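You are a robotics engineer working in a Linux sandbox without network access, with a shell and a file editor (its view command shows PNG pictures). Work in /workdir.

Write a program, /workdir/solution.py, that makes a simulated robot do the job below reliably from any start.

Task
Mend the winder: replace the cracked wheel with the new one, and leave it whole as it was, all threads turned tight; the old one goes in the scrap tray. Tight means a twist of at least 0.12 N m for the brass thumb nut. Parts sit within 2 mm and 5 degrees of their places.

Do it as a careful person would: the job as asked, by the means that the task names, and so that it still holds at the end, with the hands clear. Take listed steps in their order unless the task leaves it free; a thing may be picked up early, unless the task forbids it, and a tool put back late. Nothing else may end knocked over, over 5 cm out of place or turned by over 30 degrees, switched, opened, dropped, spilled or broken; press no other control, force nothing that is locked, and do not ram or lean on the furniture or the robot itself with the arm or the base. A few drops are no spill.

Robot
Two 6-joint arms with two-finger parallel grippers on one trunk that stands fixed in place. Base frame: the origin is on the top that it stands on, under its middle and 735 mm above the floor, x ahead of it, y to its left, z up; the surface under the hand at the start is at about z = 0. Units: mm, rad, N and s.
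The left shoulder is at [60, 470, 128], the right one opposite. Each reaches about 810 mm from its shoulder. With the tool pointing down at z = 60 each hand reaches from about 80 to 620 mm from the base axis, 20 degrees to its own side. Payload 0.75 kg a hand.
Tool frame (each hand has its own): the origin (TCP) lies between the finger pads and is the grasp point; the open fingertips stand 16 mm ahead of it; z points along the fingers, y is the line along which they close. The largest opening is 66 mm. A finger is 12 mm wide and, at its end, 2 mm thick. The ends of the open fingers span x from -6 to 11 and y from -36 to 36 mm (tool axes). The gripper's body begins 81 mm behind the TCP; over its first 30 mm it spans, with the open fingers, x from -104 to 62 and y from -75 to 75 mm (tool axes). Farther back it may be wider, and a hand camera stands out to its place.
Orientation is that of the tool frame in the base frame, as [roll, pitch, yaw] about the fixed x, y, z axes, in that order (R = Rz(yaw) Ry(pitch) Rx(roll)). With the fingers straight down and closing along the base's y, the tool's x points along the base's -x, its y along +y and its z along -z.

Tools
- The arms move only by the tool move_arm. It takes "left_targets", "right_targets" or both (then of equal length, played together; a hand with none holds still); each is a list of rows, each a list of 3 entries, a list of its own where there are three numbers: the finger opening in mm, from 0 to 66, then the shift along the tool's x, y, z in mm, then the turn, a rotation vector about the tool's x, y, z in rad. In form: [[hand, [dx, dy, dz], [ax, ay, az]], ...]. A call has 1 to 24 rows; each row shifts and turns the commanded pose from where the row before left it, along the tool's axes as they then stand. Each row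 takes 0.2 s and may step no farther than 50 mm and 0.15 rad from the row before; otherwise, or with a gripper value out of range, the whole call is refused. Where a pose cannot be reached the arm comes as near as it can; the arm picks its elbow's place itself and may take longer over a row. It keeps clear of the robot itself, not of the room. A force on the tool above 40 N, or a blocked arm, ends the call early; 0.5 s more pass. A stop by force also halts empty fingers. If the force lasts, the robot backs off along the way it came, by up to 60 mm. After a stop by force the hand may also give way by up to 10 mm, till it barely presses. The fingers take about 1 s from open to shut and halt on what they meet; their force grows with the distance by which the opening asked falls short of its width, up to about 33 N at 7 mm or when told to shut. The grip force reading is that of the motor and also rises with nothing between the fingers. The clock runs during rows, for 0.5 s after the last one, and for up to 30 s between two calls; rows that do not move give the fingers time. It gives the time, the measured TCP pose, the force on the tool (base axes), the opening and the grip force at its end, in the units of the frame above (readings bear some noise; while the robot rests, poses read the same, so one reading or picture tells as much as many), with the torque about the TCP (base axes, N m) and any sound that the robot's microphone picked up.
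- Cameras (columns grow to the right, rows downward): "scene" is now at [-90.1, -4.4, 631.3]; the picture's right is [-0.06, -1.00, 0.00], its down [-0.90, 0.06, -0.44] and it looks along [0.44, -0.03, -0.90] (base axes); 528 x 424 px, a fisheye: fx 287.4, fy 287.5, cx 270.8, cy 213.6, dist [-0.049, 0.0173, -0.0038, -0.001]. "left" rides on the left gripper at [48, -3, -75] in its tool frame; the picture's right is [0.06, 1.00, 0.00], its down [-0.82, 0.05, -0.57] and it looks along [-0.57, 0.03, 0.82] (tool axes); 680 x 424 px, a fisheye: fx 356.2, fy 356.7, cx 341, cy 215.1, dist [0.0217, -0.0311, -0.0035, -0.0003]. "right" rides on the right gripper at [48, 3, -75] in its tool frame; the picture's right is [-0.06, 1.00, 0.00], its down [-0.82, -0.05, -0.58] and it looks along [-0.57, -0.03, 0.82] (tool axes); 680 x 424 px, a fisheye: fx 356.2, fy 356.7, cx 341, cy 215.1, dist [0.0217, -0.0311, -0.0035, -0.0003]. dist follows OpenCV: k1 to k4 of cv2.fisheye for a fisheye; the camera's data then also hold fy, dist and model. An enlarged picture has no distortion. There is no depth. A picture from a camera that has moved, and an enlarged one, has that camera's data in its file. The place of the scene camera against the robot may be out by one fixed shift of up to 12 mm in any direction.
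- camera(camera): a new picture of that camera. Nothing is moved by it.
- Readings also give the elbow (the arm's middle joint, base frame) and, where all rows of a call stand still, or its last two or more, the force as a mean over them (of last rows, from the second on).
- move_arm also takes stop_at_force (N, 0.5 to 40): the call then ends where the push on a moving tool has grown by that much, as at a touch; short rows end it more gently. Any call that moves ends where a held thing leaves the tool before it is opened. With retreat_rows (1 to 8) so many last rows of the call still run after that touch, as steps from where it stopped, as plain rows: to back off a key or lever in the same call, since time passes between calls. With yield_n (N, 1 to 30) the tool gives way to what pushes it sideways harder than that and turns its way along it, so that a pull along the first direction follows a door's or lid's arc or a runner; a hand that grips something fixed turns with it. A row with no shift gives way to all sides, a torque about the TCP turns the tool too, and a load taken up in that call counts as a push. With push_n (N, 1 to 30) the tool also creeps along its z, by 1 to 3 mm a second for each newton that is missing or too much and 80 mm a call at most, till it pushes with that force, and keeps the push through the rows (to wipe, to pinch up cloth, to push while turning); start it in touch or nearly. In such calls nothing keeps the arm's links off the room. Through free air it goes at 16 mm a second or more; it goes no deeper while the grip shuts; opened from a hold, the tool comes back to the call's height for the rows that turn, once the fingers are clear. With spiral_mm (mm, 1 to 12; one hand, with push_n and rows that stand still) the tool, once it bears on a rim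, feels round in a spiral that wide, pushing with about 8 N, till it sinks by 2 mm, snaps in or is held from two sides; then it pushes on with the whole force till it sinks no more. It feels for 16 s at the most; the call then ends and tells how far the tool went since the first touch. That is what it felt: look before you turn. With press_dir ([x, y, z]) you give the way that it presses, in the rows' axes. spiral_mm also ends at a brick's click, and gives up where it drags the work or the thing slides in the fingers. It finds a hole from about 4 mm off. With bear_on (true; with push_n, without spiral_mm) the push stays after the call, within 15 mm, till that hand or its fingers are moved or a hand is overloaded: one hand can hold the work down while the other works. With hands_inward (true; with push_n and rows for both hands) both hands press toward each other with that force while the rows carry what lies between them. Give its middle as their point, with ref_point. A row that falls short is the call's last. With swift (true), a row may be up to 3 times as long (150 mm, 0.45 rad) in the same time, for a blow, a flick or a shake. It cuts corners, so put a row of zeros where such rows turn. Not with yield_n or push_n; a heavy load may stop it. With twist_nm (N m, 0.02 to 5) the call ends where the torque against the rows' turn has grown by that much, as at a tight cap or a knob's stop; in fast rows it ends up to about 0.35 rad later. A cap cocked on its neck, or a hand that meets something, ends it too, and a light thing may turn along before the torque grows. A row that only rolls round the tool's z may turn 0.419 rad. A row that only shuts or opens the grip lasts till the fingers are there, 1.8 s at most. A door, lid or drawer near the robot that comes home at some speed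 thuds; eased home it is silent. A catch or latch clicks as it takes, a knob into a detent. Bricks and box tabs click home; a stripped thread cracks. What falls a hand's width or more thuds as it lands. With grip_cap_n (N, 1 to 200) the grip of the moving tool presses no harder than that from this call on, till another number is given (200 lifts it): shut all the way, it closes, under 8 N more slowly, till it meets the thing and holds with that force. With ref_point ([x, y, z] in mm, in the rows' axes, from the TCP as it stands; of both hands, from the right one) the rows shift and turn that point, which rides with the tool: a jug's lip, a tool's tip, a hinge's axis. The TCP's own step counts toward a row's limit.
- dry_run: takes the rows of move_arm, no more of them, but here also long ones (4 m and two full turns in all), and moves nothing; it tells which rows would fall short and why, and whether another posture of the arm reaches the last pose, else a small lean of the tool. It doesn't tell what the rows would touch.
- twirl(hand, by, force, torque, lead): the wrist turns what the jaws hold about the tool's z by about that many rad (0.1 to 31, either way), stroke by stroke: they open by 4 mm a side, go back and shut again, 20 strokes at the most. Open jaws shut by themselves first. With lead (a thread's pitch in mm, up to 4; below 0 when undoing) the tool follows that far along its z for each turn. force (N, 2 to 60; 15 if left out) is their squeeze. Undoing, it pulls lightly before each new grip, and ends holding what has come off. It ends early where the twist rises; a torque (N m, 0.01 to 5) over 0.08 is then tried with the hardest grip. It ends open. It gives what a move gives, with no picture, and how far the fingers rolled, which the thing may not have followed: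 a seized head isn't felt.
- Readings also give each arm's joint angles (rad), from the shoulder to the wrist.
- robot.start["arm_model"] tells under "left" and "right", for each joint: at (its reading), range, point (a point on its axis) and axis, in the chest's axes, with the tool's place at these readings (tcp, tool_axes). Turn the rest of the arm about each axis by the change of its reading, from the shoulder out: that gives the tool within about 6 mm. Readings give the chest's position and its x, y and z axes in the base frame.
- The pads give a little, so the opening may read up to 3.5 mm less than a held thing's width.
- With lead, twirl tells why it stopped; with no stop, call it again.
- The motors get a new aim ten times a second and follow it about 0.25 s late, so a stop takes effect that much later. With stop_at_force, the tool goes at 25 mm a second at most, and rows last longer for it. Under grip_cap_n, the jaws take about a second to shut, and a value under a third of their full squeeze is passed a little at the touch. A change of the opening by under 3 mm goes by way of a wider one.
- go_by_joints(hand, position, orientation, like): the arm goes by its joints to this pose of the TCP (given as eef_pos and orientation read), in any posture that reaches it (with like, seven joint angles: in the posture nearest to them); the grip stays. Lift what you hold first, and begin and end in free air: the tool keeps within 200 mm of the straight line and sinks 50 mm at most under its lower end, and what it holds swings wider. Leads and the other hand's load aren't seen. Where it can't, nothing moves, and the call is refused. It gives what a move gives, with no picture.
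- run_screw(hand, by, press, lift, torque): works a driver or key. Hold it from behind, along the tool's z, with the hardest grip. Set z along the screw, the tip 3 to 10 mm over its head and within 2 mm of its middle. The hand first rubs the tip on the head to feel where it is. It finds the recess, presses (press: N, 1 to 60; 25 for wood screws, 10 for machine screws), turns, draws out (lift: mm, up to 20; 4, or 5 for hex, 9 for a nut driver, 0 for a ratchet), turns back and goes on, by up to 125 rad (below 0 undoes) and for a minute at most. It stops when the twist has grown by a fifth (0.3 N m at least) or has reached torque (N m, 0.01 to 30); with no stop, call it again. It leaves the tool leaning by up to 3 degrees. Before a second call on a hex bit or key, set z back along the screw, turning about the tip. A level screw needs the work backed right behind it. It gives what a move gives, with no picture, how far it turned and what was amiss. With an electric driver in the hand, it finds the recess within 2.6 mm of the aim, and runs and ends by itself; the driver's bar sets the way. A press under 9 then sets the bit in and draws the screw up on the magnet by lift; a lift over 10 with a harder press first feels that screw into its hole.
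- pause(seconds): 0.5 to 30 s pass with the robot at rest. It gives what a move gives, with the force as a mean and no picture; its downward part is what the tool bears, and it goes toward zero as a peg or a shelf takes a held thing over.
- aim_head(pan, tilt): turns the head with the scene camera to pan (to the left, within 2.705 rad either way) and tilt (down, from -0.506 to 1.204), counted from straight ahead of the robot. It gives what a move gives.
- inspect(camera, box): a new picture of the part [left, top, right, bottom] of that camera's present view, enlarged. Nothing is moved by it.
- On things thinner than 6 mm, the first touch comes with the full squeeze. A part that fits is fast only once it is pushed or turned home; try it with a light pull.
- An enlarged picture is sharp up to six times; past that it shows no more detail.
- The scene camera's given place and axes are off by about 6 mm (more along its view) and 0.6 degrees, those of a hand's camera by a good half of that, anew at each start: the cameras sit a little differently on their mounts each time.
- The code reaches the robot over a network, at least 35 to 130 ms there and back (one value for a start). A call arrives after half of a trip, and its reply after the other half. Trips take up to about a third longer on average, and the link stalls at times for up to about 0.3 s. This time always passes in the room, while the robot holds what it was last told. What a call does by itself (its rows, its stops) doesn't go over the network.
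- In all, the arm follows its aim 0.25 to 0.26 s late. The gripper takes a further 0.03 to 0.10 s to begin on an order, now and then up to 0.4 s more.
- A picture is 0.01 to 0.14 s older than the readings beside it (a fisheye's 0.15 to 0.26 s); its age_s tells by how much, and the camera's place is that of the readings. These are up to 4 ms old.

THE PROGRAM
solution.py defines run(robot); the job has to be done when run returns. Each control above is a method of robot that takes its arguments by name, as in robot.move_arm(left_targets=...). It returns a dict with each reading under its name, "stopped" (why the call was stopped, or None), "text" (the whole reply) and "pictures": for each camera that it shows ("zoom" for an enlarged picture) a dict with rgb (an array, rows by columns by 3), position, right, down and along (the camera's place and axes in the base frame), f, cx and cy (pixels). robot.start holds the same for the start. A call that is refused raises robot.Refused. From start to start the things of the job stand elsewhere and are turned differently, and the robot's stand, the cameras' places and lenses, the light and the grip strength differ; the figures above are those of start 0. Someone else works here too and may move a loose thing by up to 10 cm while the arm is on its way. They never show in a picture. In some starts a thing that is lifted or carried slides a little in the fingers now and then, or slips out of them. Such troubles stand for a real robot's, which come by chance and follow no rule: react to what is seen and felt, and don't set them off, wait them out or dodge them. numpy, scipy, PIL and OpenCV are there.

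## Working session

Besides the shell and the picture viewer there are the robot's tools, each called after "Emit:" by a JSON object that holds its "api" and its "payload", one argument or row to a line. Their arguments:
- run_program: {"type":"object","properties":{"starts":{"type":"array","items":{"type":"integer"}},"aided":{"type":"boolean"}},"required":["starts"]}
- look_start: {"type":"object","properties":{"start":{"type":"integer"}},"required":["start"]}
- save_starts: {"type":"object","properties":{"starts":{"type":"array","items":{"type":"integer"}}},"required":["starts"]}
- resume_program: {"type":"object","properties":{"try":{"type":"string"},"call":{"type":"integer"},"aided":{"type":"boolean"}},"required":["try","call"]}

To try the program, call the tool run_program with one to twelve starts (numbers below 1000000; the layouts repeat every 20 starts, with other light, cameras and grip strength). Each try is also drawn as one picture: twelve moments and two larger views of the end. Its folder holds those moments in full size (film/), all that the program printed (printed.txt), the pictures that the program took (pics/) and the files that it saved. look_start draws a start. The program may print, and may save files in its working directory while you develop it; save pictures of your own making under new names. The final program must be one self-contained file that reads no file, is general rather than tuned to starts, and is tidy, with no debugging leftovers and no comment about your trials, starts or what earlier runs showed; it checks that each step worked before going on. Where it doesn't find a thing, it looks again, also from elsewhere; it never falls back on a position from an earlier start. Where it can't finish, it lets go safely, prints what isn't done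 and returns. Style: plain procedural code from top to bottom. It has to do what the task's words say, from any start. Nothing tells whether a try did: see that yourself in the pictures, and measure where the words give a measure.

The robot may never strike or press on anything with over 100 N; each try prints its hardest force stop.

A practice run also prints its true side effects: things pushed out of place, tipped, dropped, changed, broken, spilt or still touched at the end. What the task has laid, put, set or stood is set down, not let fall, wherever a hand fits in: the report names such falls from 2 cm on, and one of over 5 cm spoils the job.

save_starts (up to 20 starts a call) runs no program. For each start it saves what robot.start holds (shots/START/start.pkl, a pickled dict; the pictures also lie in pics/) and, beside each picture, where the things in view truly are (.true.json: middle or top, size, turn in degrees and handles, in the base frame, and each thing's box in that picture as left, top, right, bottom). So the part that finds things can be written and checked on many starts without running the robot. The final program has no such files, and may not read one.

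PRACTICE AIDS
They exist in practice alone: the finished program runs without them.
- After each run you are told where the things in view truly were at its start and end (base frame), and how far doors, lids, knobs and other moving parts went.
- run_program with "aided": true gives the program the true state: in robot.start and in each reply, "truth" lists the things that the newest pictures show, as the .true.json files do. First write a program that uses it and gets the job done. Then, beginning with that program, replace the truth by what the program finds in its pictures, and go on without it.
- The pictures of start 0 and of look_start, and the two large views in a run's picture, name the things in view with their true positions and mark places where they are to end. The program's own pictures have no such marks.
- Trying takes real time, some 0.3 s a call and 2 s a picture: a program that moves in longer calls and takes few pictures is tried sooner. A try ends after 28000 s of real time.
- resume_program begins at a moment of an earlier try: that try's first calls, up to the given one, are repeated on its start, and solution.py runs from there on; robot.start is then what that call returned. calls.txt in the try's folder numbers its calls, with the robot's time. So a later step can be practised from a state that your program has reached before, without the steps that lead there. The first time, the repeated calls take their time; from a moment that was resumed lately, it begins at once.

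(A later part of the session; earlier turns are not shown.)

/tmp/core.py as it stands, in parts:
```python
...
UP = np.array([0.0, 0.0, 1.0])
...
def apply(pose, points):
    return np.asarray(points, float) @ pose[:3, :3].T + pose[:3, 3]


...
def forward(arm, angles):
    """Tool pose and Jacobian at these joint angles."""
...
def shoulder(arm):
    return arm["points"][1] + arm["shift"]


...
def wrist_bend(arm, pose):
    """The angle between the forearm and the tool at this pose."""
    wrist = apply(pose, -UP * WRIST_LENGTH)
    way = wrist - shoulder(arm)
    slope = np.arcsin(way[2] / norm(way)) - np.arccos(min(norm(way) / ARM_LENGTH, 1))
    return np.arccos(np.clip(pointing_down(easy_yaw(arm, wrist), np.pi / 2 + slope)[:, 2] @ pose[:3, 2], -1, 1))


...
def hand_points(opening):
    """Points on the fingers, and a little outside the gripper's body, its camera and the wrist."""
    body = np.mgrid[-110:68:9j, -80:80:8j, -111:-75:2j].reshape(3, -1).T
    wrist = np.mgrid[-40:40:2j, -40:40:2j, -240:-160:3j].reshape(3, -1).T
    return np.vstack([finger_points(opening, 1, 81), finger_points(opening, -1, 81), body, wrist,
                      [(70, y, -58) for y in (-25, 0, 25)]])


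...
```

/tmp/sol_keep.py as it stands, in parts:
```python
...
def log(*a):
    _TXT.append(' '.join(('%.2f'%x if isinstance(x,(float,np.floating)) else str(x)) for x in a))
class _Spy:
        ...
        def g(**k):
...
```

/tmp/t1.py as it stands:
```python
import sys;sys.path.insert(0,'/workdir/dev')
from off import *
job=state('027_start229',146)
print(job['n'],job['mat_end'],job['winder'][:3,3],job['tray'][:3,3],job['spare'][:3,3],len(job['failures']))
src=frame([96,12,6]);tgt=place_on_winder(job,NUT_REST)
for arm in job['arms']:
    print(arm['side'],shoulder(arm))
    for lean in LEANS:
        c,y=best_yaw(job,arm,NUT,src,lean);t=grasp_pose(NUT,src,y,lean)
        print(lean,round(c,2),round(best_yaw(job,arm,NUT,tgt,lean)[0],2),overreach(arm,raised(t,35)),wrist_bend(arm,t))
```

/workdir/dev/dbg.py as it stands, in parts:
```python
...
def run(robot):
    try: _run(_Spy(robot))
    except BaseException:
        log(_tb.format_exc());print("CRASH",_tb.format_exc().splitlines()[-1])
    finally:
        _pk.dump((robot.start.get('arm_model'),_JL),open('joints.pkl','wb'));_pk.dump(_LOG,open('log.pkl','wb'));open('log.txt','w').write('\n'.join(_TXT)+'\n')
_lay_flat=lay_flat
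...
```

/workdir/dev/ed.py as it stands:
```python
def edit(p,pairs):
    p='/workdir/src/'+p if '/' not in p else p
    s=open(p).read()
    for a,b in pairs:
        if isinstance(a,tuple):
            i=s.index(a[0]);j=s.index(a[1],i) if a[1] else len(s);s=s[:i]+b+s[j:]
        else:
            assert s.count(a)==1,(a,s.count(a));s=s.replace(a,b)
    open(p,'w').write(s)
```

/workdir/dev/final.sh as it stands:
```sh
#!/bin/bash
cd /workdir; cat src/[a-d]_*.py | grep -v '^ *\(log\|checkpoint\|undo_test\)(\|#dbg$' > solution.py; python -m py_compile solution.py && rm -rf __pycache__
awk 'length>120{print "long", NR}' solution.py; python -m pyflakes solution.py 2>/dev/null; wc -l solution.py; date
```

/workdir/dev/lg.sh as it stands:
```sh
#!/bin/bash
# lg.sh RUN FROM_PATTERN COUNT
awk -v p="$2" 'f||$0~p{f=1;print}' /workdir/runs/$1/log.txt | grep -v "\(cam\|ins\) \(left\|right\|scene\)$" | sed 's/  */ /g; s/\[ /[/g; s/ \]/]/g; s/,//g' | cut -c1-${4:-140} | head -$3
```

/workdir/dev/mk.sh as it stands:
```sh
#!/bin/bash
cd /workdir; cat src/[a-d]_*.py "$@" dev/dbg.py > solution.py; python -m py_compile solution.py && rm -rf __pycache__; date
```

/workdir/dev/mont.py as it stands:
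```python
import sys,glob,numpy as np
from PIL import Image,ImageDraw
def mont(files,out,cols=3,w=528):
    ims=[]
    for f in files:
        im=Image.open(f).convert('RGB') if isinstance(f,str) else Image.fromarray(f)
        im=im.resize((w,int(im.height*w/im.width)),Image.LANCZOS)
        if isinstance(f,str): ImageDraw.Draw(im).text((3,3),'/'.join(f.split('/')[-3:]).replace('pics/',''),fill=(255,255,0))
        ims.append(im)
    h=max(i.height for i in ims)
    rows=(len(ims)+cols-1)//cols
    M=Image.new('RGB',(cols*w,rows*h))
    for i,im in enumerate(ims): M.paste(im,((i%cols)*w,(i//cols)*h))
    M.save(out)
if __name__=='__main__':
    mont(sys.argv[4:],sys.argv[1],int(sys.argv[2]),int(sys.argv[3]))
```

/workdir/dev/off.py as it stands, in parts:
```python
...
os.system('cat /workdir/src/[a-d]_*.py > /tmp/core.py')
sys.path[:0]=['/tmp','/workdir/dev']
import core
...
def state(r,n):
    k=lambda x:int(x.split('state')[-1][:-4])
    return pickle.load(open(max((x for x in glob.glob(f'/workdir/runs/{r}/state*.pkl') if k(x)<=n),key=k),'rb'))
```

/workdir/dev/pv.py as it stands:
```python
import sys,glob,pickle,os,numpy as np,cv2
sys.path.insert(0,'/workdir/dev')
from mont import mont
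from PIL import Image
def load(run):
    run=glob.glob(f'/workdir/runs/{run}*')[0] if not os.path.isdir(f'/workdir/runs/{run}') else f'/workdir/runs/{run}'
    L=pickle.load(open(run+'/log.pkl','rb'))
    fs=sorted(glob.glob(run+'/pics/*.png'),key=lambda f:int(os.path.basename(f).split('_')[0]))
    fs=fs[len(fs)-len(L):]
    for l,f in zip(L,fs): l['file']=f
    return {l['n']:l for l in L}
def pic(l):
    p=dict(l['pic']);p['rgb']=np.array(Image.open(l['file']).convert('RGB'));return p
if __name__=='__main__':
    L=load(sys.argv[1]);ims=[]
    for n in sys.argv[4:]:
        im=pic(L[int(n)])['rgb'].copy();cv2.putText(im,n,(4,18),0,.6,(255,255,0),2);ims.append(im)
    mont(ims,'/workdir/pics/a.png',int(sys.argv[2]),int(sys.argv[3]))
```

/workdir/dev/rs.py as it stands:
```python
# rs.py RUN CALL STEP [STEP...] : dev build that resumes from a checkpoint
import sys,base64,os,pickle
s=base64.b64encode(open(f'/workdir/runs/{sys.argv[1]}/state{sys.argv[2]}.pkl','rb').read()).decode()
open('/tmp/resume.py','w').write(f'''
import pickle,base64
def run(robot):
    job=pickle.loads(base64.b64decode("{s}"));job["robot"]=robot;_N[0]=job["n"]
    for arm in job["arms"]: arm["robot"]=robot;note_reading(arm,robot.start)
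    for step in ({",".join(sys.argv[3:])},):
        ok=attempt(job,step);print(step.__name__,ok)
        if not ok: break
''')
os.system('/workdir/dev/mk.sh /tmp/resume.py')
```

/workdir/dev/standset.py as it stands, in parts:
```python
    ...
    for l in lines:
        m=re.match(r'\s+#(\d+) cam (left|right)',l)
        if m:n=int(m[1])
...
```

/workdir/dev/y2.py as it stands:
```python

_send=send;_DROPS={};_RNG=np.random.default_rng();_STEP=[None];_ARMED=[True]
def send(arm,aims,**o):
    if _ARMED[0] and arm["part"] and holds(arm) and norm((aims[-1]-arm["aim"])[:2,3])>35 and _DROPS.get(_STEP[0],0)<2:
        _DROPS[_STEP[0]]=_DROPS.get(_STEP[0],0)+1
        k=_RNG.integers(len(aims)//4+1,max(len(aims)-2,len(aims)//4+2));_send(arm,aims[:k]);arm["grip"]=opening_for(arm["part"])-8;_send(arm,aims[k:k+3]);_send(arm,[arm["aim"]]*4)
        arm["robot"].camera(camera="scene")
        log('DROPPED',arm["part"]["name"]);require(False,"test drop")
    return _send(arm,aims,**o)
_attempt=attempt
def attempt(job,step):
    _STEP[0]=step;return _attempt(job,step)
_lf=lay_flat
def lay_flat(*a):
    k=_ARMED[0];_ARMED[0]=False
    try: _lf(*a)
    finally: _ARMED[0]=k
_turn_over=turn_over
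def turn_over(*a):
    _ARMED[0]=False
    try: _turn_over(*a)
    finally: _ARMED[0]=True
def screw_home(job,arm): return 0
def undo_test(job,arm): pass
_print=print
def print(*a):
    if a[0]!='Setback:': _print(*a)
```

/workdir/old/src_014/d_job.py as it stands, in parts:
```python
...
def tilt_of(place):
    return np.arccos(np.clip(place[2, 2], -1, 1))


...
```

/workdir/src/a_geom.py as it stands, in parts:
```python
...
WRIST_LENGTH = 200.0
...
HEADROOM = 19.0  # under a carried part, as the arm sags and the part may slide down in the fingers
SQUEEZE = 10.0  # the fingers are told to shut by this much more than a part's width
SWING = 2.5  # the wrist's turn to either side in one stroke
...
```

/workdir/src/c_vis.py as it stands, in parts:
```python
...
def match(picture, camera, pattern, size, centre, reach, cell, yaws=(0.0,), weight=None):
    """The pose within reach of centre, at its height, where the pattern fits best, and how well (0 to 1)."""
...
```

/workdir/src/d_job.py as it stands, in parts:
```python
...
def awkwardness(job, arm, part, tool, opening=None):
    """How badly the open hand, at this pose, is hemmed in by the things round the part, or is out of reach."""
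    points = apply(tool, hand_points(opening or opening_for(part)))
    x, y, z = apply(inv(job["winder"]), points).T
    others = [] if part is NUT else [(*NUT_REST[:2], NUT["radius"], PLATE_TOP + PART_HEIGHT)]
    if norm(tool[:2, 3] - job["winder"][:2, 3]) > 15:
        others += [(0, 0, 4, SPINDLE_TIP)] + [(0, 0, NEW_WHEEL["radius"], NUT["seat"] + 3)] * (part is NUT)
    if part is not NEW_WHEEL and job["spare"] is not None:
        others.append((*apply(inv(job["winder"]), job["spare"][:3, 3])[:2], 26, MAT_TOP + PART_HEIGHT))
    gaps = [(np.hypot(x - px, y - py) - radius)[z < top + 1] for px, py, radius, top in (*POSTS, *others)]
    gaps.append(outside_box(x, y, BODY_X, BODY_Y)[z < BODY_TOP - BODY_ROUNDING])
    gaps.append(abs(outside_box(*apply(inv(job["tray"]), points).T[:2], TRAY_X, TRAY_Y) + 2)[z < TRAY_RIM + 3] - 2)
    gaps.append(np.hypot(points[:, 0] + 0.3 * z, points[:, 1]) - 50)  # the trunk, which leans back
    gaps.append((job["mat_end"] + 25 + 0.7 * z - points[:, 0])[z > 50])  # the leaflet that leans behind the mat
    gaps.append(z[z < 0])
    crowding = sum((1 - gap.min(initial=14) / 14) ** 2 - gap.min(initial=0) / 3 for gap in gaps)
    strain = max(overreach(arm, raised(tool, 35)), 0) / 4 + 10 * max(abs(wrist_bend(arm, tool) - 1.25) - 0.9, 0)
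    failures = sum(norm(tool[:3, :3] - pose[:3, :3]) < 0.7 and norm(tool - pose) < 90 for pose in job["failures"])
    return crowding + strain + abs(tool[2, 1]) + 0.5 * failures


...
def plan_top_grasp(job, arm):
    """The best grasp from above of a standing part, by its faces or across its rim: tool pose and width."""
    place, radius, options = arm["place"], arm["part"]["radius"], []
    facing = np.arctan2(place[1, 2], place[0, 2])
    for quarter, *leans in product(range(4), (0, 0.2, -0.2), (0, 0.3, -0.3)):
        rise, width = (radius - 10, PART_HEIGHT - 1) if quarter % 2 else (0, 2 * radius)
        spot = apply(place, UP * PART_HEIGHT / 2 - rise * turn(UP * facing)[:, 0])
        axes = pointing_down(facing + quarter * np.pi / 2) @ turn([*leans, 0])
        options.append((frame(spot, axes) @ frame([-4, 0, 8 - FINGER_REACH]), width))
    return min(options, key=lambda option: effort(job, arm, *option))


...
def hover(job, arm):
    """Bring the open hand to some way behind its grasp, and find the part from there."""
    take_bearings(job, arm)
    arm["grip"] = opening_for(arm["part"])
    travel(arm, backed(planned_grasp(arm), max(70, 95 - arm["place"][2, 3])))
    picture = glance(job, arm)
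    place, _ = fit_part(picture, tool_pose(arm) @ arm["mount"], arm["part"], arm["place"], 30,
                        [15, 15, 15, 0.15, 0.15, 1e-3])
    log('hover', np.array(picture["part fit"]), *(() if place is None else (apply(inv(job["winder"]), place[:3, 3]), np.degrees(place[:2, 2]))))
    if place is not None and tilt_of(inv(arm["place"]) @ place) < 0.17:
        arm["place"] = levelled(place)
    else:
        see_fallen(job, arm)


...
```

```bash
cd /workdir && dev/lg.sh 031_start222 "STEP" 260 150 | grep -v "search new\|survey\|CHECK\|guess\|g66" | head -75
```

```text
 #169 189.70 6r g32 [0.2 0.9 -23.9] L [220.4 48.7 145.4] F [0.9 1.2 -3.7] Tz -0.01 w 31.90 0.10 
 #170 190.70 2r g32 [-3.3 3.2 -13.9] L [222.3 44.8 160.5] F [-0.1 0.8 -3.6] Tz -0.09 w 31.90 0.10 
 #173 196.20 aim_head R {'pan': 0.0 'tilt': 1.1} [345.5 -290.7 232.9] F [0.6 1.4 -0.1] Tz 0.05 w 66.00 0.10 
 #174 cam scene bench(219 -14 51 -119 0) new(195 179 13 -36 0) brass(178 52 19 54 90) cracked(214 -6 66 -118 0) scrap(240 -197 18 -97 0)
search thumb nut 1 0.26 [190. 34. 6.]
plan 1.55 left 0.15 150.36
 loc 299 0.2/2 tcp [-14.5 -5.4 164.2] tilt [-1.3 -2.7] yaw -129 jump [10.6 -2.8 -0.3]
 #179 207.70 9r g40 [63. -12.8 14.5] L [167.9 42.0 141.1] F [1.6 -7.4 0.4] Tz -0.06 w 39.70 0.00 
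 #180 209.50 5r g40 [10.1 -0.9 34.6] L [164.8 43.1 115.0] F [-0.8 -0.1 2.1] Tz -0.09 w 39.70 0.10 
hover [0.56 0.46 0.45]
fallen 8.15 89.10
see fallen False [-32.01 -53.76 16.46] 89.10 89.10
edge
 #184 214.20 6r g40 [10.7 -14.7 31.8] L [156.1 34.3 78.5] F [0.4 -1.0 2.6] Tz -0.03 w 39.70 0.10 
fallen 8.95 33.85
see fallen False [-32.08 -52.38 16.13] 89.10 89.10
lay 26.00 2.76 -0.91 [324.2 134.39 25.94]
 #189 218.80 5r g40 [-0.9 3.2 26.9] L [164.7 33.2 55.1] F [-0.9 -0.1 2.3] Tz 0.09 w 39.70 0.00 
 #190 221.20 9r g40 [1.4 0.6 28.7] L [165.2 33.3 30.8] F [-7.0 3.1 7.0] Tz 0.27 w 40.00 0.90 
 #191 222.70 4r g40 [-8.4 3.7 4.3] L [165.4 33.4 30.7] F [-11.1 14.1 15.3] Tz 0.61 w 40.00 0.50 
 #192 223.90 3r g40 [-7.4 6.2 1.5] L [166.2 32.0 30.8] F [-16.2 18.6 13.8] Tz 0.54 w 40.30 1.10 
 #193 225.50 5r g40 [-9.2 7.7 -5.7] L [186.3 31.8 31.5] F [-6.4 6.7 2.2] Tz -0.27 w 39.70 0.20 
 #194 227.10 5r g40 [9.8 -7.2 -10.3] L [187.1 34.3 31.9] F [-0.4 -4.2 -2.4] Tz -0.06 w 39.70 0.10 
 #195 228.80 5r g40 [8.3 -7.9 -4.1] L [180.0 33.6 33.5] F [1.3 -6.2 -2.0] Tz 0.01 w 39.70 0.00 
 #196 229.80 2r g40 [5. -3.7 2.5] L [175.4 34.1 31.5] F [0.6 -1.2 -0.9] Tz 0.05 w 39.70 0.10 
 #197 230.80 1r g16 [0. 0. 0.] L [174.9 33.8 31.4] F [0.8 -5.6 0.2] Tz 0.05 w 25.10 31.00 
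 #198 232.80 7r g16 [-8.7 1.8 -14.5] L [174.6 35.0 39.8] F [0.1 0.0 -4.9] Tz -0.01 w 25.10 31.30 
 #199 236.10 20r g16 [-36.8 22. -101.5] L [176.0 34.6 110.1] F [0.1 -2.4 2.0] Tz -0.01 w 15.80 0.00 row 14 (left hand): the held thing left the tool; 
SETBACK stopped in row 14 (left hand): the held thing left the tool; the commanded pose is now the measured one
 #200 237.30 1r g36 [0. 0. 0.] L [175.8 35.9 109.9] F [-0.7 0.3 -0.1] Tz -0.02 w 35.60 0.10 
 #201 239.10 6r g36 [-7.8 5.4 -22.1] L [175.5 38.4 120.7] F [1.1 -0.1 -2.6] Tz 0.00 w 35.60 0.10 
 #202 240.60 4r g36 [-15.9 7.4 -38.] L [176.6 34.9 163.4] F [0.2 0.1 -2.6] Tz 0.00 w 35.60 0.00 
 #205 245.90 aim_head R {'pan': 0.0 'tilt': 1.1} [345.4 -291.0 233.6] F [0.1 -0.1 -0.6] Tz 0.01 w 66.00 0.10 
 #206 cam scene bench(229 -18 51 -126 0) brass(195 54 18 160 150) cracked(226 -9 66 -125 0) scrap(240 -198 18 -97 0)
search thumb nut 1 0.35 [202. 42. 6.]
plan 1.28 left 0.15 146.46
 #208 252.80 17r g40 [5.3 -305.4 92.2] L [181.7 53.7 133.0] F [-0.3 7.2 -1.7] Tz -0.03 w 39.70 0.10 
 #209 254.20 4r g40 [7.9 -2.9 19.] L [177.2 49.4 116.6] F [0.3 0.3 1.8] Tz -0.08 w 39.70 0.00 
hover [0.91 0.69 0.47] [-34.13 -59.09 9.55] [-17.99 2.3]
fallen 13.79 22.98
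see fallen True [-31.88 -61.54 20.33] 22.98 29.63
 #214 258.50 8r g40 [-9.7 0.1 -35.8] L [176.6 52.3 139.6] F [0.2 -2.1 -2.0] Tz -0.01 w 39.70 0.00 
 #215 259.70 3r g40 [-7.1 -1.7 -20.5] L [177.3 47.9 160.2] F [-0.3 0.4 -3.4] Tz -0.01 w 39.70 0.10 
plan 1.04 left 0.30 140.80
 #218 268.20 17r g40 [73.9 -301. 68.5] L [131.4 88.2 144.8] F [0.5 -0.1 1.3] Tz -0.07 w 39.70 0.00 
 #219 270.40 8r g40 [50.9 -0.3 43.5] L [128.4 87.1 78.5] F [-0.9 0.3 2.4] Tz 0.00 w 39.70 0.10 
hover [0.86 0.64 0.93] [-29.52 -59.75 13.39] [-20.21 20.77]
 #222 272.30 4r g40 [-5. -1.3 29.8] L [143.6 73.9 57.4] F [-0.6 4.9 2.1] Tz 0.05 w 39.70 0.10 
see thu! [0.87 0.6 0.96] [-30.11 -58.92 13.32] [-20.62 21.05]
 #225 274.50 6r g40 [-1.6 0. 27.9] L [157.1 56.8 40.4] F [-1.6 5.0 2.9] Tz 0.03 w 39.70 0.10 
see thu! [0.87 0.46 0.92] [-30.22 -60.13 12.64] [-20.49 20.74]
 #228 277.80 6r g40 [1.8 2.8 18.] L [168.4 49.9 26.8] F [-1.3 3.2 3.1] Tz 0.04 w 39.70 0.00 
see thu! [0.86 0.52 0.87] [-30.37 -59.85 12.58] [-20.13 20.55]
 #231 279.40 1r g16 [0. 0. 0.] L [168.6 49.3 27.1] F [-1.7 5.0 2.6] Tz 0.04 w 24.50 28.10 
 #232 281.80 9r g16 [-14.7 -2.6 -12.] L [168.6 48.3 36.3] F [-0.3 -0.6 -3.9] Tz 0.07 w 24.50 28.20 
 #233 cam left brass(195 53 27 160 151)
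held [0.87 0.45 0.84] [3.76 0.25 18.63] [-18.03 -0.05] at [-30.1 -59.53 21.33]
 #235 283.40 3r g16 [-5.1 3.3 -6.8] L [168.0 47.6 50.1] F [-0.7 -4.0 -3.9] Tz 0.04 w 24.50 28.10 
 #236 287.50 15r g16 [-62.1 -5. -48.2] L [171.5 47.3 122.0] F [-0.2 1.0 -0.3] Tz -0.04 w 15.80 0.00 row 15 (left hand): the held thing left the tool; 
SETBACK stopped in row 15 (left hand): the held thing left the tool; the commanded pose is now the measured one
 #237 288.50 1r g36 [0. 0. 0.] L [171.3 47.1 122.0] F [-0.9 -1.4 -0.6] Tz 0.13 w 35.60 0.10 
 #238 290.50 7r g36 [-22.1 -2.4 -16.8] L [173.2 48.1 140.5] F [1.1 0.5 -4.6] Tz -0.05 w 35.60 0.00 
 #239 291.80 3r g36 [-17.5 -2. -14.4] L [172.1 46.3 163.5] F [1.3 -0.2 -4.3] Tz -0.03 w 35.60 0.00 
 #242 296.90 aim_head R {'pan': 0.0 'tilt': 1.1} [345.1 -291.2 233.8] F [0.5 -0.7 -0.2] Tz 0.00 w 66.00 0.00 
 #243 cam scene brass(188 69 13 123 180)
search thumb nut 1 0.29 [194. 58. 6.]
plan 0.62 left 0.00 163.21
 loc 302 0.2/2 tcp [-14.7 -5.1 158.6] tilt [-1.2 -3.5] yaw -121 jump [10.8 -3.3 -0.2]
 #248 308.50 11r g40 [75.4 11.3 15.] L [184.6 60.3 139.1] F [2.0 -7.1 1.1] Tz -0.06 w 39.70 0.00 
 #249 310.10 5r g40 [3.3 0.5 34.2] L [184.3 61.2 112.8] F [0.3 -0.2 1.6] Tz -0.04 w 39.70 0.20 
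hover [0.79 0.7 0.86] [-40.81 -74.64 7.14] [-0.68 0.43]
 #252 312.20 5r g40 [-0.9 -2.2 41.] L [184.5 58.6 70.7] F [0.3 2.9 1.0] Tz -0.06 w 39.70 0.00 
see thu! [0.79 0.81 0.87] [-40.38 -74.69 7.53] [-0.6 0.38]
 #255 314.50 6r g40 [0.5 -1.1 25.4] L [183.9 55.4 46.5] F [0.9 -1.0 3.3] Tz 0.01 w 39.70 0.10 
 #256 316.70 8r g40 [-3.9 -3.3 -36.5] L [182.5 58.2 70.2] F [0.6 0.0 -2.4] Tz 0.01 w 39.70 0.00 
```

```bash
cd /workdir && dev/lg.sh 031_start222 "#256" 260 250 | grep -v "search new\|survey\|CHECK\|guess\|g66" | head -14; cat > /tmp/t2.py <<'E'
import sys;sys.path.insert(0,'/workdir/dev')
from off import *
import re
for f in sorted(glob.glob('/workdir/runs/0[123]*/log.txt')):
    ns=[int(re.match(r'\s+#(\d+)',l)[1]) for l in open(f) if "robot's body" in l and l.startswith('  #')]
    if not ns: continue
    r=f.split('/')[-2];J={j['n']:j for j in pickle.load(open(f.replace('log.txt','joints.pkl'),'rb'))[1]}
    job=state(r,ns[0])
    for n in ns[:4]:
        if n not in J: continue
        j=J[n];arm=[a for a in job['arms'] if a['side']==j['side']][0];T=forward(arm,j['q1'])[0]
        P=apply(T,hand_points(40));g=np.hypot(P[:,0]+.3*P[:,2],P[:,1]);g0=np.hypot(P[:,0],P[:,1])
        print(r,n,j['side'][0],T[:3,3].round(),'wrist',apply(T,-UP*200).round(),'q',j['q1'],'gap',g.min().round(),g0.min().round(),P[g0.argmin()].round(),'low',P[P.shape[0]-160:,2].min().round(),'bend %.2f'%wrist_bend(arm,T))
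E
python /tmp/t2.py
```

```text
 #256 316.70 8r g40 [-3.9 -3.3 -36.5] L [182.5 58.2 70.2] F [0.6 0.0 -2.4] Tz 0.01 w 39.70 0.00 
 #257 318.80 7r g40 [-8.2 -4.5 -89.1] L [185.3 54.6 157.9] F [-0.2 -1.3 -4.3] Tz -0.02 w 39.70 0.10 
turning 0.64 0.00 left [340. 73.1 18.81] 89.99 46
 #260 330.30 24r g40 [-206. -144.8 84.] L [140.2 66.0 140.3] F [-1.3 6.2 -1.7] Tz 0.04 w 39.70 0.10 
 #261 331.70 4r g40 [-14.7 11.3 5.2] L [127.9 51.9 135.9] F [-1.5 5.7 -1.5] Tz 0.05 w 39.70 0.10 
 #262 333.30 7r g40 [-3.7 4.7 -2.9] L [125.2 46.6 138.6] F [-0.1 2.9 -0.1] Tz -0.05 w 39.70 0.00 {'left hand out of reach approached as far as the arm can': "row 5 (row 5: the arm would meet the robot's body; short by 1.0 mm and 0.087 rad)"}
 #263 334.10 6r g40 [-20.6 -2.4 35.5] L [125.2 46.5 138.6] F [-0.2 3.9 -0.6] Tz -0.07 w 39.70 0.10 {'left hand out of reach approached as far as the arm can': "row 1 (row 1: the arm would meet the robot's body; short by 3.0 mm and 0.017 rad)"}
hover [0.75 0.55 0.91] [-40.22 -73.96 7.8] [-0.72 -0.01]
 #266 335.60 9r g40 [-15.9 -2. 75.8] L [125.7 46.3 138.5] F [1.6 1.8 1.2] Tz -0.04 w 39.70 0.10 {'left hand out of reach approached as far as the arm can': "row 2 (row 2: the arm would meet the robot's body; short by 7.0 mm and 0.017 rad)"}
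SETBACK the left hand cannot get there
 #270 344.40 aim_head R {'pan': 0.0 'tilt': 1.1} [345.1 -291.2 233.8] F [0.8 -0.7 -0.6] Tz -0.02 w 66.00 0.00 
search thumb nut 1 0.29 [194. 56. 6.]
plan 0.65 left 0.00 163.11
 #273 351.10 17r g40 [41. -293.6 84.2] L [182.9 62.1 131.8] F [-0.5 6.7 -1.3] Tz -0.06 w 39.70 0.10 
021_start121 229 r [178. 135.  29.] wrist [ 31. 105. 161.] q [ 1.62  1.01  0.82 -0.88  1.29  1.64] gap 62.0 55.0 [-16.  53. 158.] low 14.0 bend 1.29
021_start121 247 r [149. 104.  51.] wrist [ 13. 116. 196.] q [ 1.65  1.05  0.63 -0.74  1.61  0.21] gap 59.0 50.0 [ 9. 49. 76.] low 50.0 bend 1.62
021_start127 681 l [123. 280.  45.] wrist [-12. 316. 188.] q [ 2.01 -0.2   2.73 -0.93  1.03  2.47] gap 226.0 222.0 [ 38. 218.  85.] low 36.0 bend 1.02
021_start131 750 r [177. 175.  37.] wrist [ 30. 102. 151.] q [ 1.62  1.01  0.85 -1.03  1.07  1.52] gap 59.0 40.0 [  0.  40. 143.] low 11.0 bend 1.09
030_start222 295 r [133.  65. 111.] wrist [  6. 109. 260.] q [ 1.66  0.98  0.55 -0.69  1.88  1.95] gap 48.0 28.0 [ 16.  23. 173.] low 106.0 bend 2.03
030_start222 302 r [132.  65. 110.] wrist [  6. 109. 259.] q [ 1.66  0.98  0.55 -0.69  1.88  1.95] gap 47.0 28.0 [ 16.  24. 172.] low 105.0 bend 2.03
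030_start222 334 l [122.  45.  74.] wrist [ -5.  99. 218.] q [ 1.74  0.27  1.95 -0.96  0.97  1.62] gap 39.0 14.0 [  4.  13. 136.] low 64.0 bend 1.01
031_start222 262 l [125.  47. 139.] wrist [ 47.  45. 323.] q [ 1.6   0.26  1.58 -0.41  1.34 -1.35] gap 43.0 3.0 [ -2.   2. 345.] low 163.0 bend 1.36
031_start222 263 l [125.  47. 139.] wrist [ 47.  45. 322.] q [ 1.6   0.26  1.58 -0.42  1.34 -1.35] gap 43.0 3.0 [ -2.   1. 345.] low 162.0 bend 1.36
031_start222 287 l [125.  45. 140.] wrist [ 47.  43. 324.] q [ 1.6   0.27  1.56 -0.41  1.35 -1.36] gap 43.0 3.0 [ -3.  -0. 346.] low 164.0 bend 1.37
```

```bash
cd /workdir && python - <<'E'
import sys;sys.path.insert(0,'dev')
from ed import edit
edit('d_job.py',[("    gaps.append(np.hypot(points[:, 0] + 0.3 * z, points[:, 1]) - 50)  # the trunk, which leans back\n",
'''    forearm = np.linspace(apply(tool, -UP * (WRIST_LENGTH + APPROACH)), shoulder(arm), 30)
    for spots, radius in ((points, 35), (points - APPROACH * tool[:3, 2], 30), (forearm, 55)):
        gaps.append(norm(spots[:, :2], axis=1) - radius)  # the trunk
'''),
("norm(tool - pose) < 90 for","norm(tool - pose) < 150 for"),
("max(70, 95 - arm","max(70, APPROACH - arm")])
edit('a_geom.py',[("SQUEEZE = ","APPROACH = 95.0  # the hand comes to a part on the bench from this far back\nSQUEEZE = ")])
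E
python /tmp/t1.py; python dev/rs.py 031_start222 237 put_nut_aside; ls runs/031_start222; sed -n '1,2p;68,72p' runs/031_start222/calls.txt
```

```text
144 387.69559141514173 [194.51  56.97   0.  ] [ 261. -132.   10.] [326. -30.   6.] 6
left [ 65.04 469.49 128.1 ]
0.0 6.14 0.0 -121.85024991627 1.0918716435093963
0.15 18.71 0.0 -153.2375751370884 0.8765627308758165
0.3 19.53 0.0 -185.86315422516896 0.6527231451573858
0.45 18.78 0.0 -217.29657175580945 0.4298589529077836
-0.2 1.32 0.0 -117.75792679207507 1.1347750664640128
-0.4 3.34 0.0 -63.89210396455303 1.5248749640230843
-0.6 7.19 0.01 -15.807251305940554 1.928268808736911
right [  59.9 -470.   128.1]
0.0 6.14 7.88 -97.03681078794386 1.1478135900064794
0.15 18.83 0.51 -127.92861587501415 0.9288726847954321
0.3 19.14 0.03 -159.6306117673908 0.7084497932509519
0.45 19.14 0.06 -192.49037737687843 0.46908999538522433
-0.2 1.31 1.66 -93.04334353795588 1.189943343792879
-0.4 3.39 0.1 -144.1381576766072 0.8763076771318411
-0.6 17.49 0.15 12.266488695753196 2.1623603049962714
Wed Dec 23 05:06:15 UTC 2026
calls.txt
film
film.png
joints.pkl
log.pkl
log.txt
pics
printed.txt
solution.py
state168.pkl
state200.pkl
state237.pkl
state266.pkl
state291.pkl
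state316.pkl
state344.pkl
state369.pkl
state394.pkl
1 2.2 s move_arm
2 3.1 s move_arm
68 73.9 s move_arm
69 74.7 s move_arm
70 74.8 s camera
71 75.0 s inspect
72 76.0 s move_arm
```

Emit:
{"api": "resume_program", "payload": {
  "try": "031_start222",
  "call": 237,
  "aided": true
}}

```text
start 222: the program ran to its end; ended at 574 s after 192 calls; force stops 0; side effects: none; picture: runs/032_start222/film.png
truly, at the start (base frame, mm): bench winder middle [218.0, -11.0, 51.0], turned -118.0 degrees; new wheel middle [195.0, 179.0, 13.0], turned -36.0 degrees; brass thumb nut middle [214.0, -3.0, 81.0], turned -118.0 degrees; cracked wheel middle [214.0, -3.0, 66.0], turned -118.0 degrees; scrap top [240.0, -197.0, 10.0], turned -97.0 degrees; scrap tray middle [240.0, -197.0, 18.0], turned -97.0 degrees; winder project board middle [255.0, -23.0, 3.0], turned -97.0 degrees; winder leaflet middle [543.0, -78.0, 133.0], turned -90.0 degrees
truly, at the end (base frame, mm): bench winder middle [229.0, -18.0, 51.0], turned -126.0 degrees; new wheel middle [195.0, 179.0, 13.0], turned -36.0 degrees; brass thumb nut middle [245.0, 51.0, 62.0], turned 38.0 degrees; cracked wheel middle [226.0, -9.0, 66.0], turned -125.0 degrees; scrap top [240.0, -198.0, 10.0], turned -97.0 degrees; winder project board middle [255.0, -23.0, 3.0], turned -97.0 degrees; scrap tray middle [240.0, -198.0, 18.0], turned -97.0 degrees; winder leaflet middle [543.0, -78.0, 133.0], turned -90.0 degrees
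Setback: the fingers have met something
put_nut_aside True
```

```bash
cd /workdir && dev/lg.sh 032_start222 "STEP" 400 150 | grep -B14 "SETBACK" | cut -c1-150; python dev/rs.py 027_start220 197 scrap_old_wheel
```

```text
 #290 362.50 7r g36 [-2.4 1.4 -88.] L [168.4 106.1 160.6] F [-1.2 0.7 -2.8] Tz -0.04 w 36.30 0.10 
 #291 365.50 12r g66 [-22.7 267.8 -50.5] L [348.3 299.0 218.6] F [-5.5 1.4 -2.6] Tz 0.05 w 66.00 0.00 
 #292 366.30 1r g66 [0. 0. 0.] L [348.4 298.9 218.7] F [-4.3 2.4 -2.4] Tz 0.07 w 66.00 0.10 
turning 0.08 0.00 left [273.1 119.99 18.81] 0.12 48
 #293 371.40 13r g40 [84. -199.4 82.] L [226.9 121.5 135.7] F [-1.8 4.9 -1.4] Tz -0.09 w 40.00 0.00 
 #294 373.40 7r g40 [-2.1 1.5 1.2] L [225.6 120.5 133.1] F [-4.9 4.1 -1.2] Tz 0.11 w 40.00 0.10 
 #295 375.20 6r g40 [-21.3 6.5 35.9] L [226.4 121.3 97.4] F [0.5 -2.2 2.3] Tz -0.03 w 40.00 0.10 
 #296 cam left brass(172 112 13 158 180)
hover [0.75 0.63 0.84] [-67.96 -113.64 5.8] [0.11 0.21]
 #298 377.40 6r g40 [2.2 2.7 49.] L [202.5 115.7 57.0] F [0.7 0.0 1.8] Tz 0.00 w 40.00 0.10 
see thu! [0.81 0.75 0.83] [-67.47 -113.58 5.01] [0.03 0.09]
 #301 379.70 6r g40 [1.2 0.8 28.1] L [187.5 110.2 33.1] F [0.5 -0.3 2.8] Tz -0.02 w 40.00 0.00 
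see thu! [0.84 0.73 0.85] [-67.81 -113.71 5.43] [0.05 0.14]
 #304 382.00 6r g40 [1.3 2.1 17.] L [184.7 108.8 27.9] F [0.5 8.5 17.8] Tz 0.51 w 38.80 0.10 
SETBACK the fingers have met something
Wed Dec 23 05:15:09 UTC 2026
```

Emit:
{"api": "resume_program", "payload": {
  "try": "027_start220",
  "call": 197,
  "aided": true
}}

```text
start 220: the program ran to its end; ended at 461 s after 134 calls; force stops 0; side effects: none; picture: runs/033_start220/film.png
truly, at the start (base frame, mm): bench winder middle [283.0, 26.0, 51.0], turned -97.0 degrees; new wheel middle [173.0, 24.0, 13.0], turned 79.0 degrees; brass thumb nut middle [275.0, 32.0, 81.0], turned -97.0 degrees; cracked wheel middle [275.0, 32.0, 66.0], turned -97.0 degrees; scrap top [333.0, 209.0, 10.0], turned -169.0 degrees; scrap tray middle [333.0, 209.0, 18.0], turned -169.0 degrees; winder project board middle [251.0, 50.0, 3.0], turned -91.0 degrees; winder leaflet middle [528.0, 82.0, 133.0], turned -87.0 degrees
truly, at the end (base frame, mm): bench winder middle [282.0, 26.0, 51.0], turned -97.0 degrees; new wheel middle [173.0, 24.0, 13.0], turned 79.0 degrees; brass thumb nut middle [264.0, 96.0, 62.0], turned -72.0 degrees; cracked wheel middle [337.0, 211.0, 17.0], turned -6.0 degrees; scrap top [332.0, 212.0, 10.0], turned -170.0 degrees; scrap tray middle [332.0, 212.0, 18.0], turned -170.0 degrees; winder leaflet middle [528.0, 82.0, 133.0], turned -87.0 degrees; winder project board middle [251.0, 50.0, 3.0], turned -91.0 degrees
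Setback: the fingers missed the cracked wheel
Setback: the fingers missed the cracked wheel
Setback: the fingers missed the cracked wheel
scrap_old_wheel True
```

```bash
cd /workdir && dev/lg.sh 033_start220 "STEP" 400 150 | grep -B9 "SETBACK" | cut -c1-130; dev/lg.sh 033_start220 "STEP" 400 150 | grep "^lay"
```

```text
see fallen False [-107. 15.37 32.64] 56.49 56.49
edge
 #207 243.50 23r g66 [14.3 5. -3.] L [303.9 143.2 111.5] F [4.0 -6.4 0.5] Tz -0.04 w 65.60 0.10 
fallen 3.17 55.14
see fallen False [-104.27 14.67 29.2] 55.14 55.14
lay 13.00 -0.86 -0.09 [253.91 164.07 46.05]
 #209 248.10 7r g27 [-0.1 0.6 45.6] L [306.4 141.8 76.1] F [0.5 -0.6 1.6] Tz -0.05 w 26.50 0.00 
 #210 250.20 7r g27 [-0.1 0.6 22.1] L [306.0 141.5 54.1] F [0.1 -0.1 2.1] Tz 0.00 w 26.50 0.10 
 #211 251.20 1r g3 [0. 0. 0.] L [306.8 138.4 55.3] F [2.8 -3.2 7.7] Tz -0.02 w 20.40 33.20 
SETBACK the fingers missed the cracked wheel
--
see fallen False [-107.34 14.93 29.25] 57.16 57.16
edge
 #224 276.70 22r g66 [15.6 4.5 -0.5] L [305.1 143.6 107.8] F [1.1 -1.4 -1.1] Tz -0.04 w 66.00 0.10 
fallen 3.06 57.44
see fallen False [-106.55 14.98 30.1] 57.44 57.44
lay 13.00 -0.37 -0.09 [254.11 164.2 46.32]
 #226 281.80 7r g27 [0.1 1.6 40.6] L [307.3 143.3 77.4] F [1.8 0.0 2.7] Tz -0.04 w 26.90 0.00 
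 #227 283.80 7r g27 [0.1 0.5 22.2] L [305.9 142.1 55.5] F [1.0 -0.3 2.0] Tz 0.01 w 26.90 0.00 
 #228 284.80 1r g3 [0. 0. 0.] L [306.7 138.5 56.9] F [1.3 -2.6 5.4] Tz -0.05 w 19.00 33.00 
SETBACK the fingers missed the cracked wheel
--
see fallen False [-106.81 14.18 29.05] 60.00 60.00
edge
 #250 322.00 24r g66 [10.7 -0.3 -1.3] L [305.5 144.2 109.0] F [4.8 -4.7 -0.8] Tz -0.11 w 66.00 0.00 
fallen 2.76 63.03
see fallen False [-107.14 14. 29.58] 63.03 63.03
lay 13.00 0.14 -0.09 [254.55 164.45 46.9]
 #252 326.80 7r g27 [1.3 0.8 41.3] L [305.0 142.6 77.3] F [-0.5 -0.3 1.1] Tz 0.09 w 26.90 0.00 
 #253 328.80 7r g27 [-4.1 1.7 21.2] L [305.4 141.5 56.0] F [-0.2 -0.5 2.6] Tz 0.00 w 26.90 0.10 
 #254 330.00 1r g3 [0. 0. 0.] L [304.8 140.0 55.5] F [0.9 -1.8 4.6] Tz -0.02 w 20.10 32.80 
SETBACK the fingers missed the cracked wheel
lay 13.00 -0.86 -0.09 [253.91 164.07 46.05]
lay 13.00 -0.37 -0.09 [254.11 164.2 46.32]
lay 13.00 0.14 -0.09 [254.55 164.45 46.9]
lay 52.00 -1.00 -0.98 [140.32 -142.24 38.82]
```

```bash
cd /workdir && python - <<'E'
import sys;sys.path.insert(0,'dev')
from ed import edit
edit('d_job.py',[("    for quarter, *leans in product(range(4), (0, 0.2, -0.2), (0, 0.3, -0.3)):","    for quarter, *leans in product(range(4) if tilt_of(place) > 1.3 else (0, 2), (0, 0.2, -0.2), (0, 0.3, -0.3)):"),
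("of a standing part, by its faces or across its rim: tool pose and width.","of a standing part, across its rim or, if upright, its faces: tool pose and width.")])
E
dev/final.sh; dev/mk.sh dev/y2.py
```

```text
1450 solution.py
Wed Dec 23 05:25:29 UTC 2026
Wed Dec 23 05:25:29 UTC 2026
```

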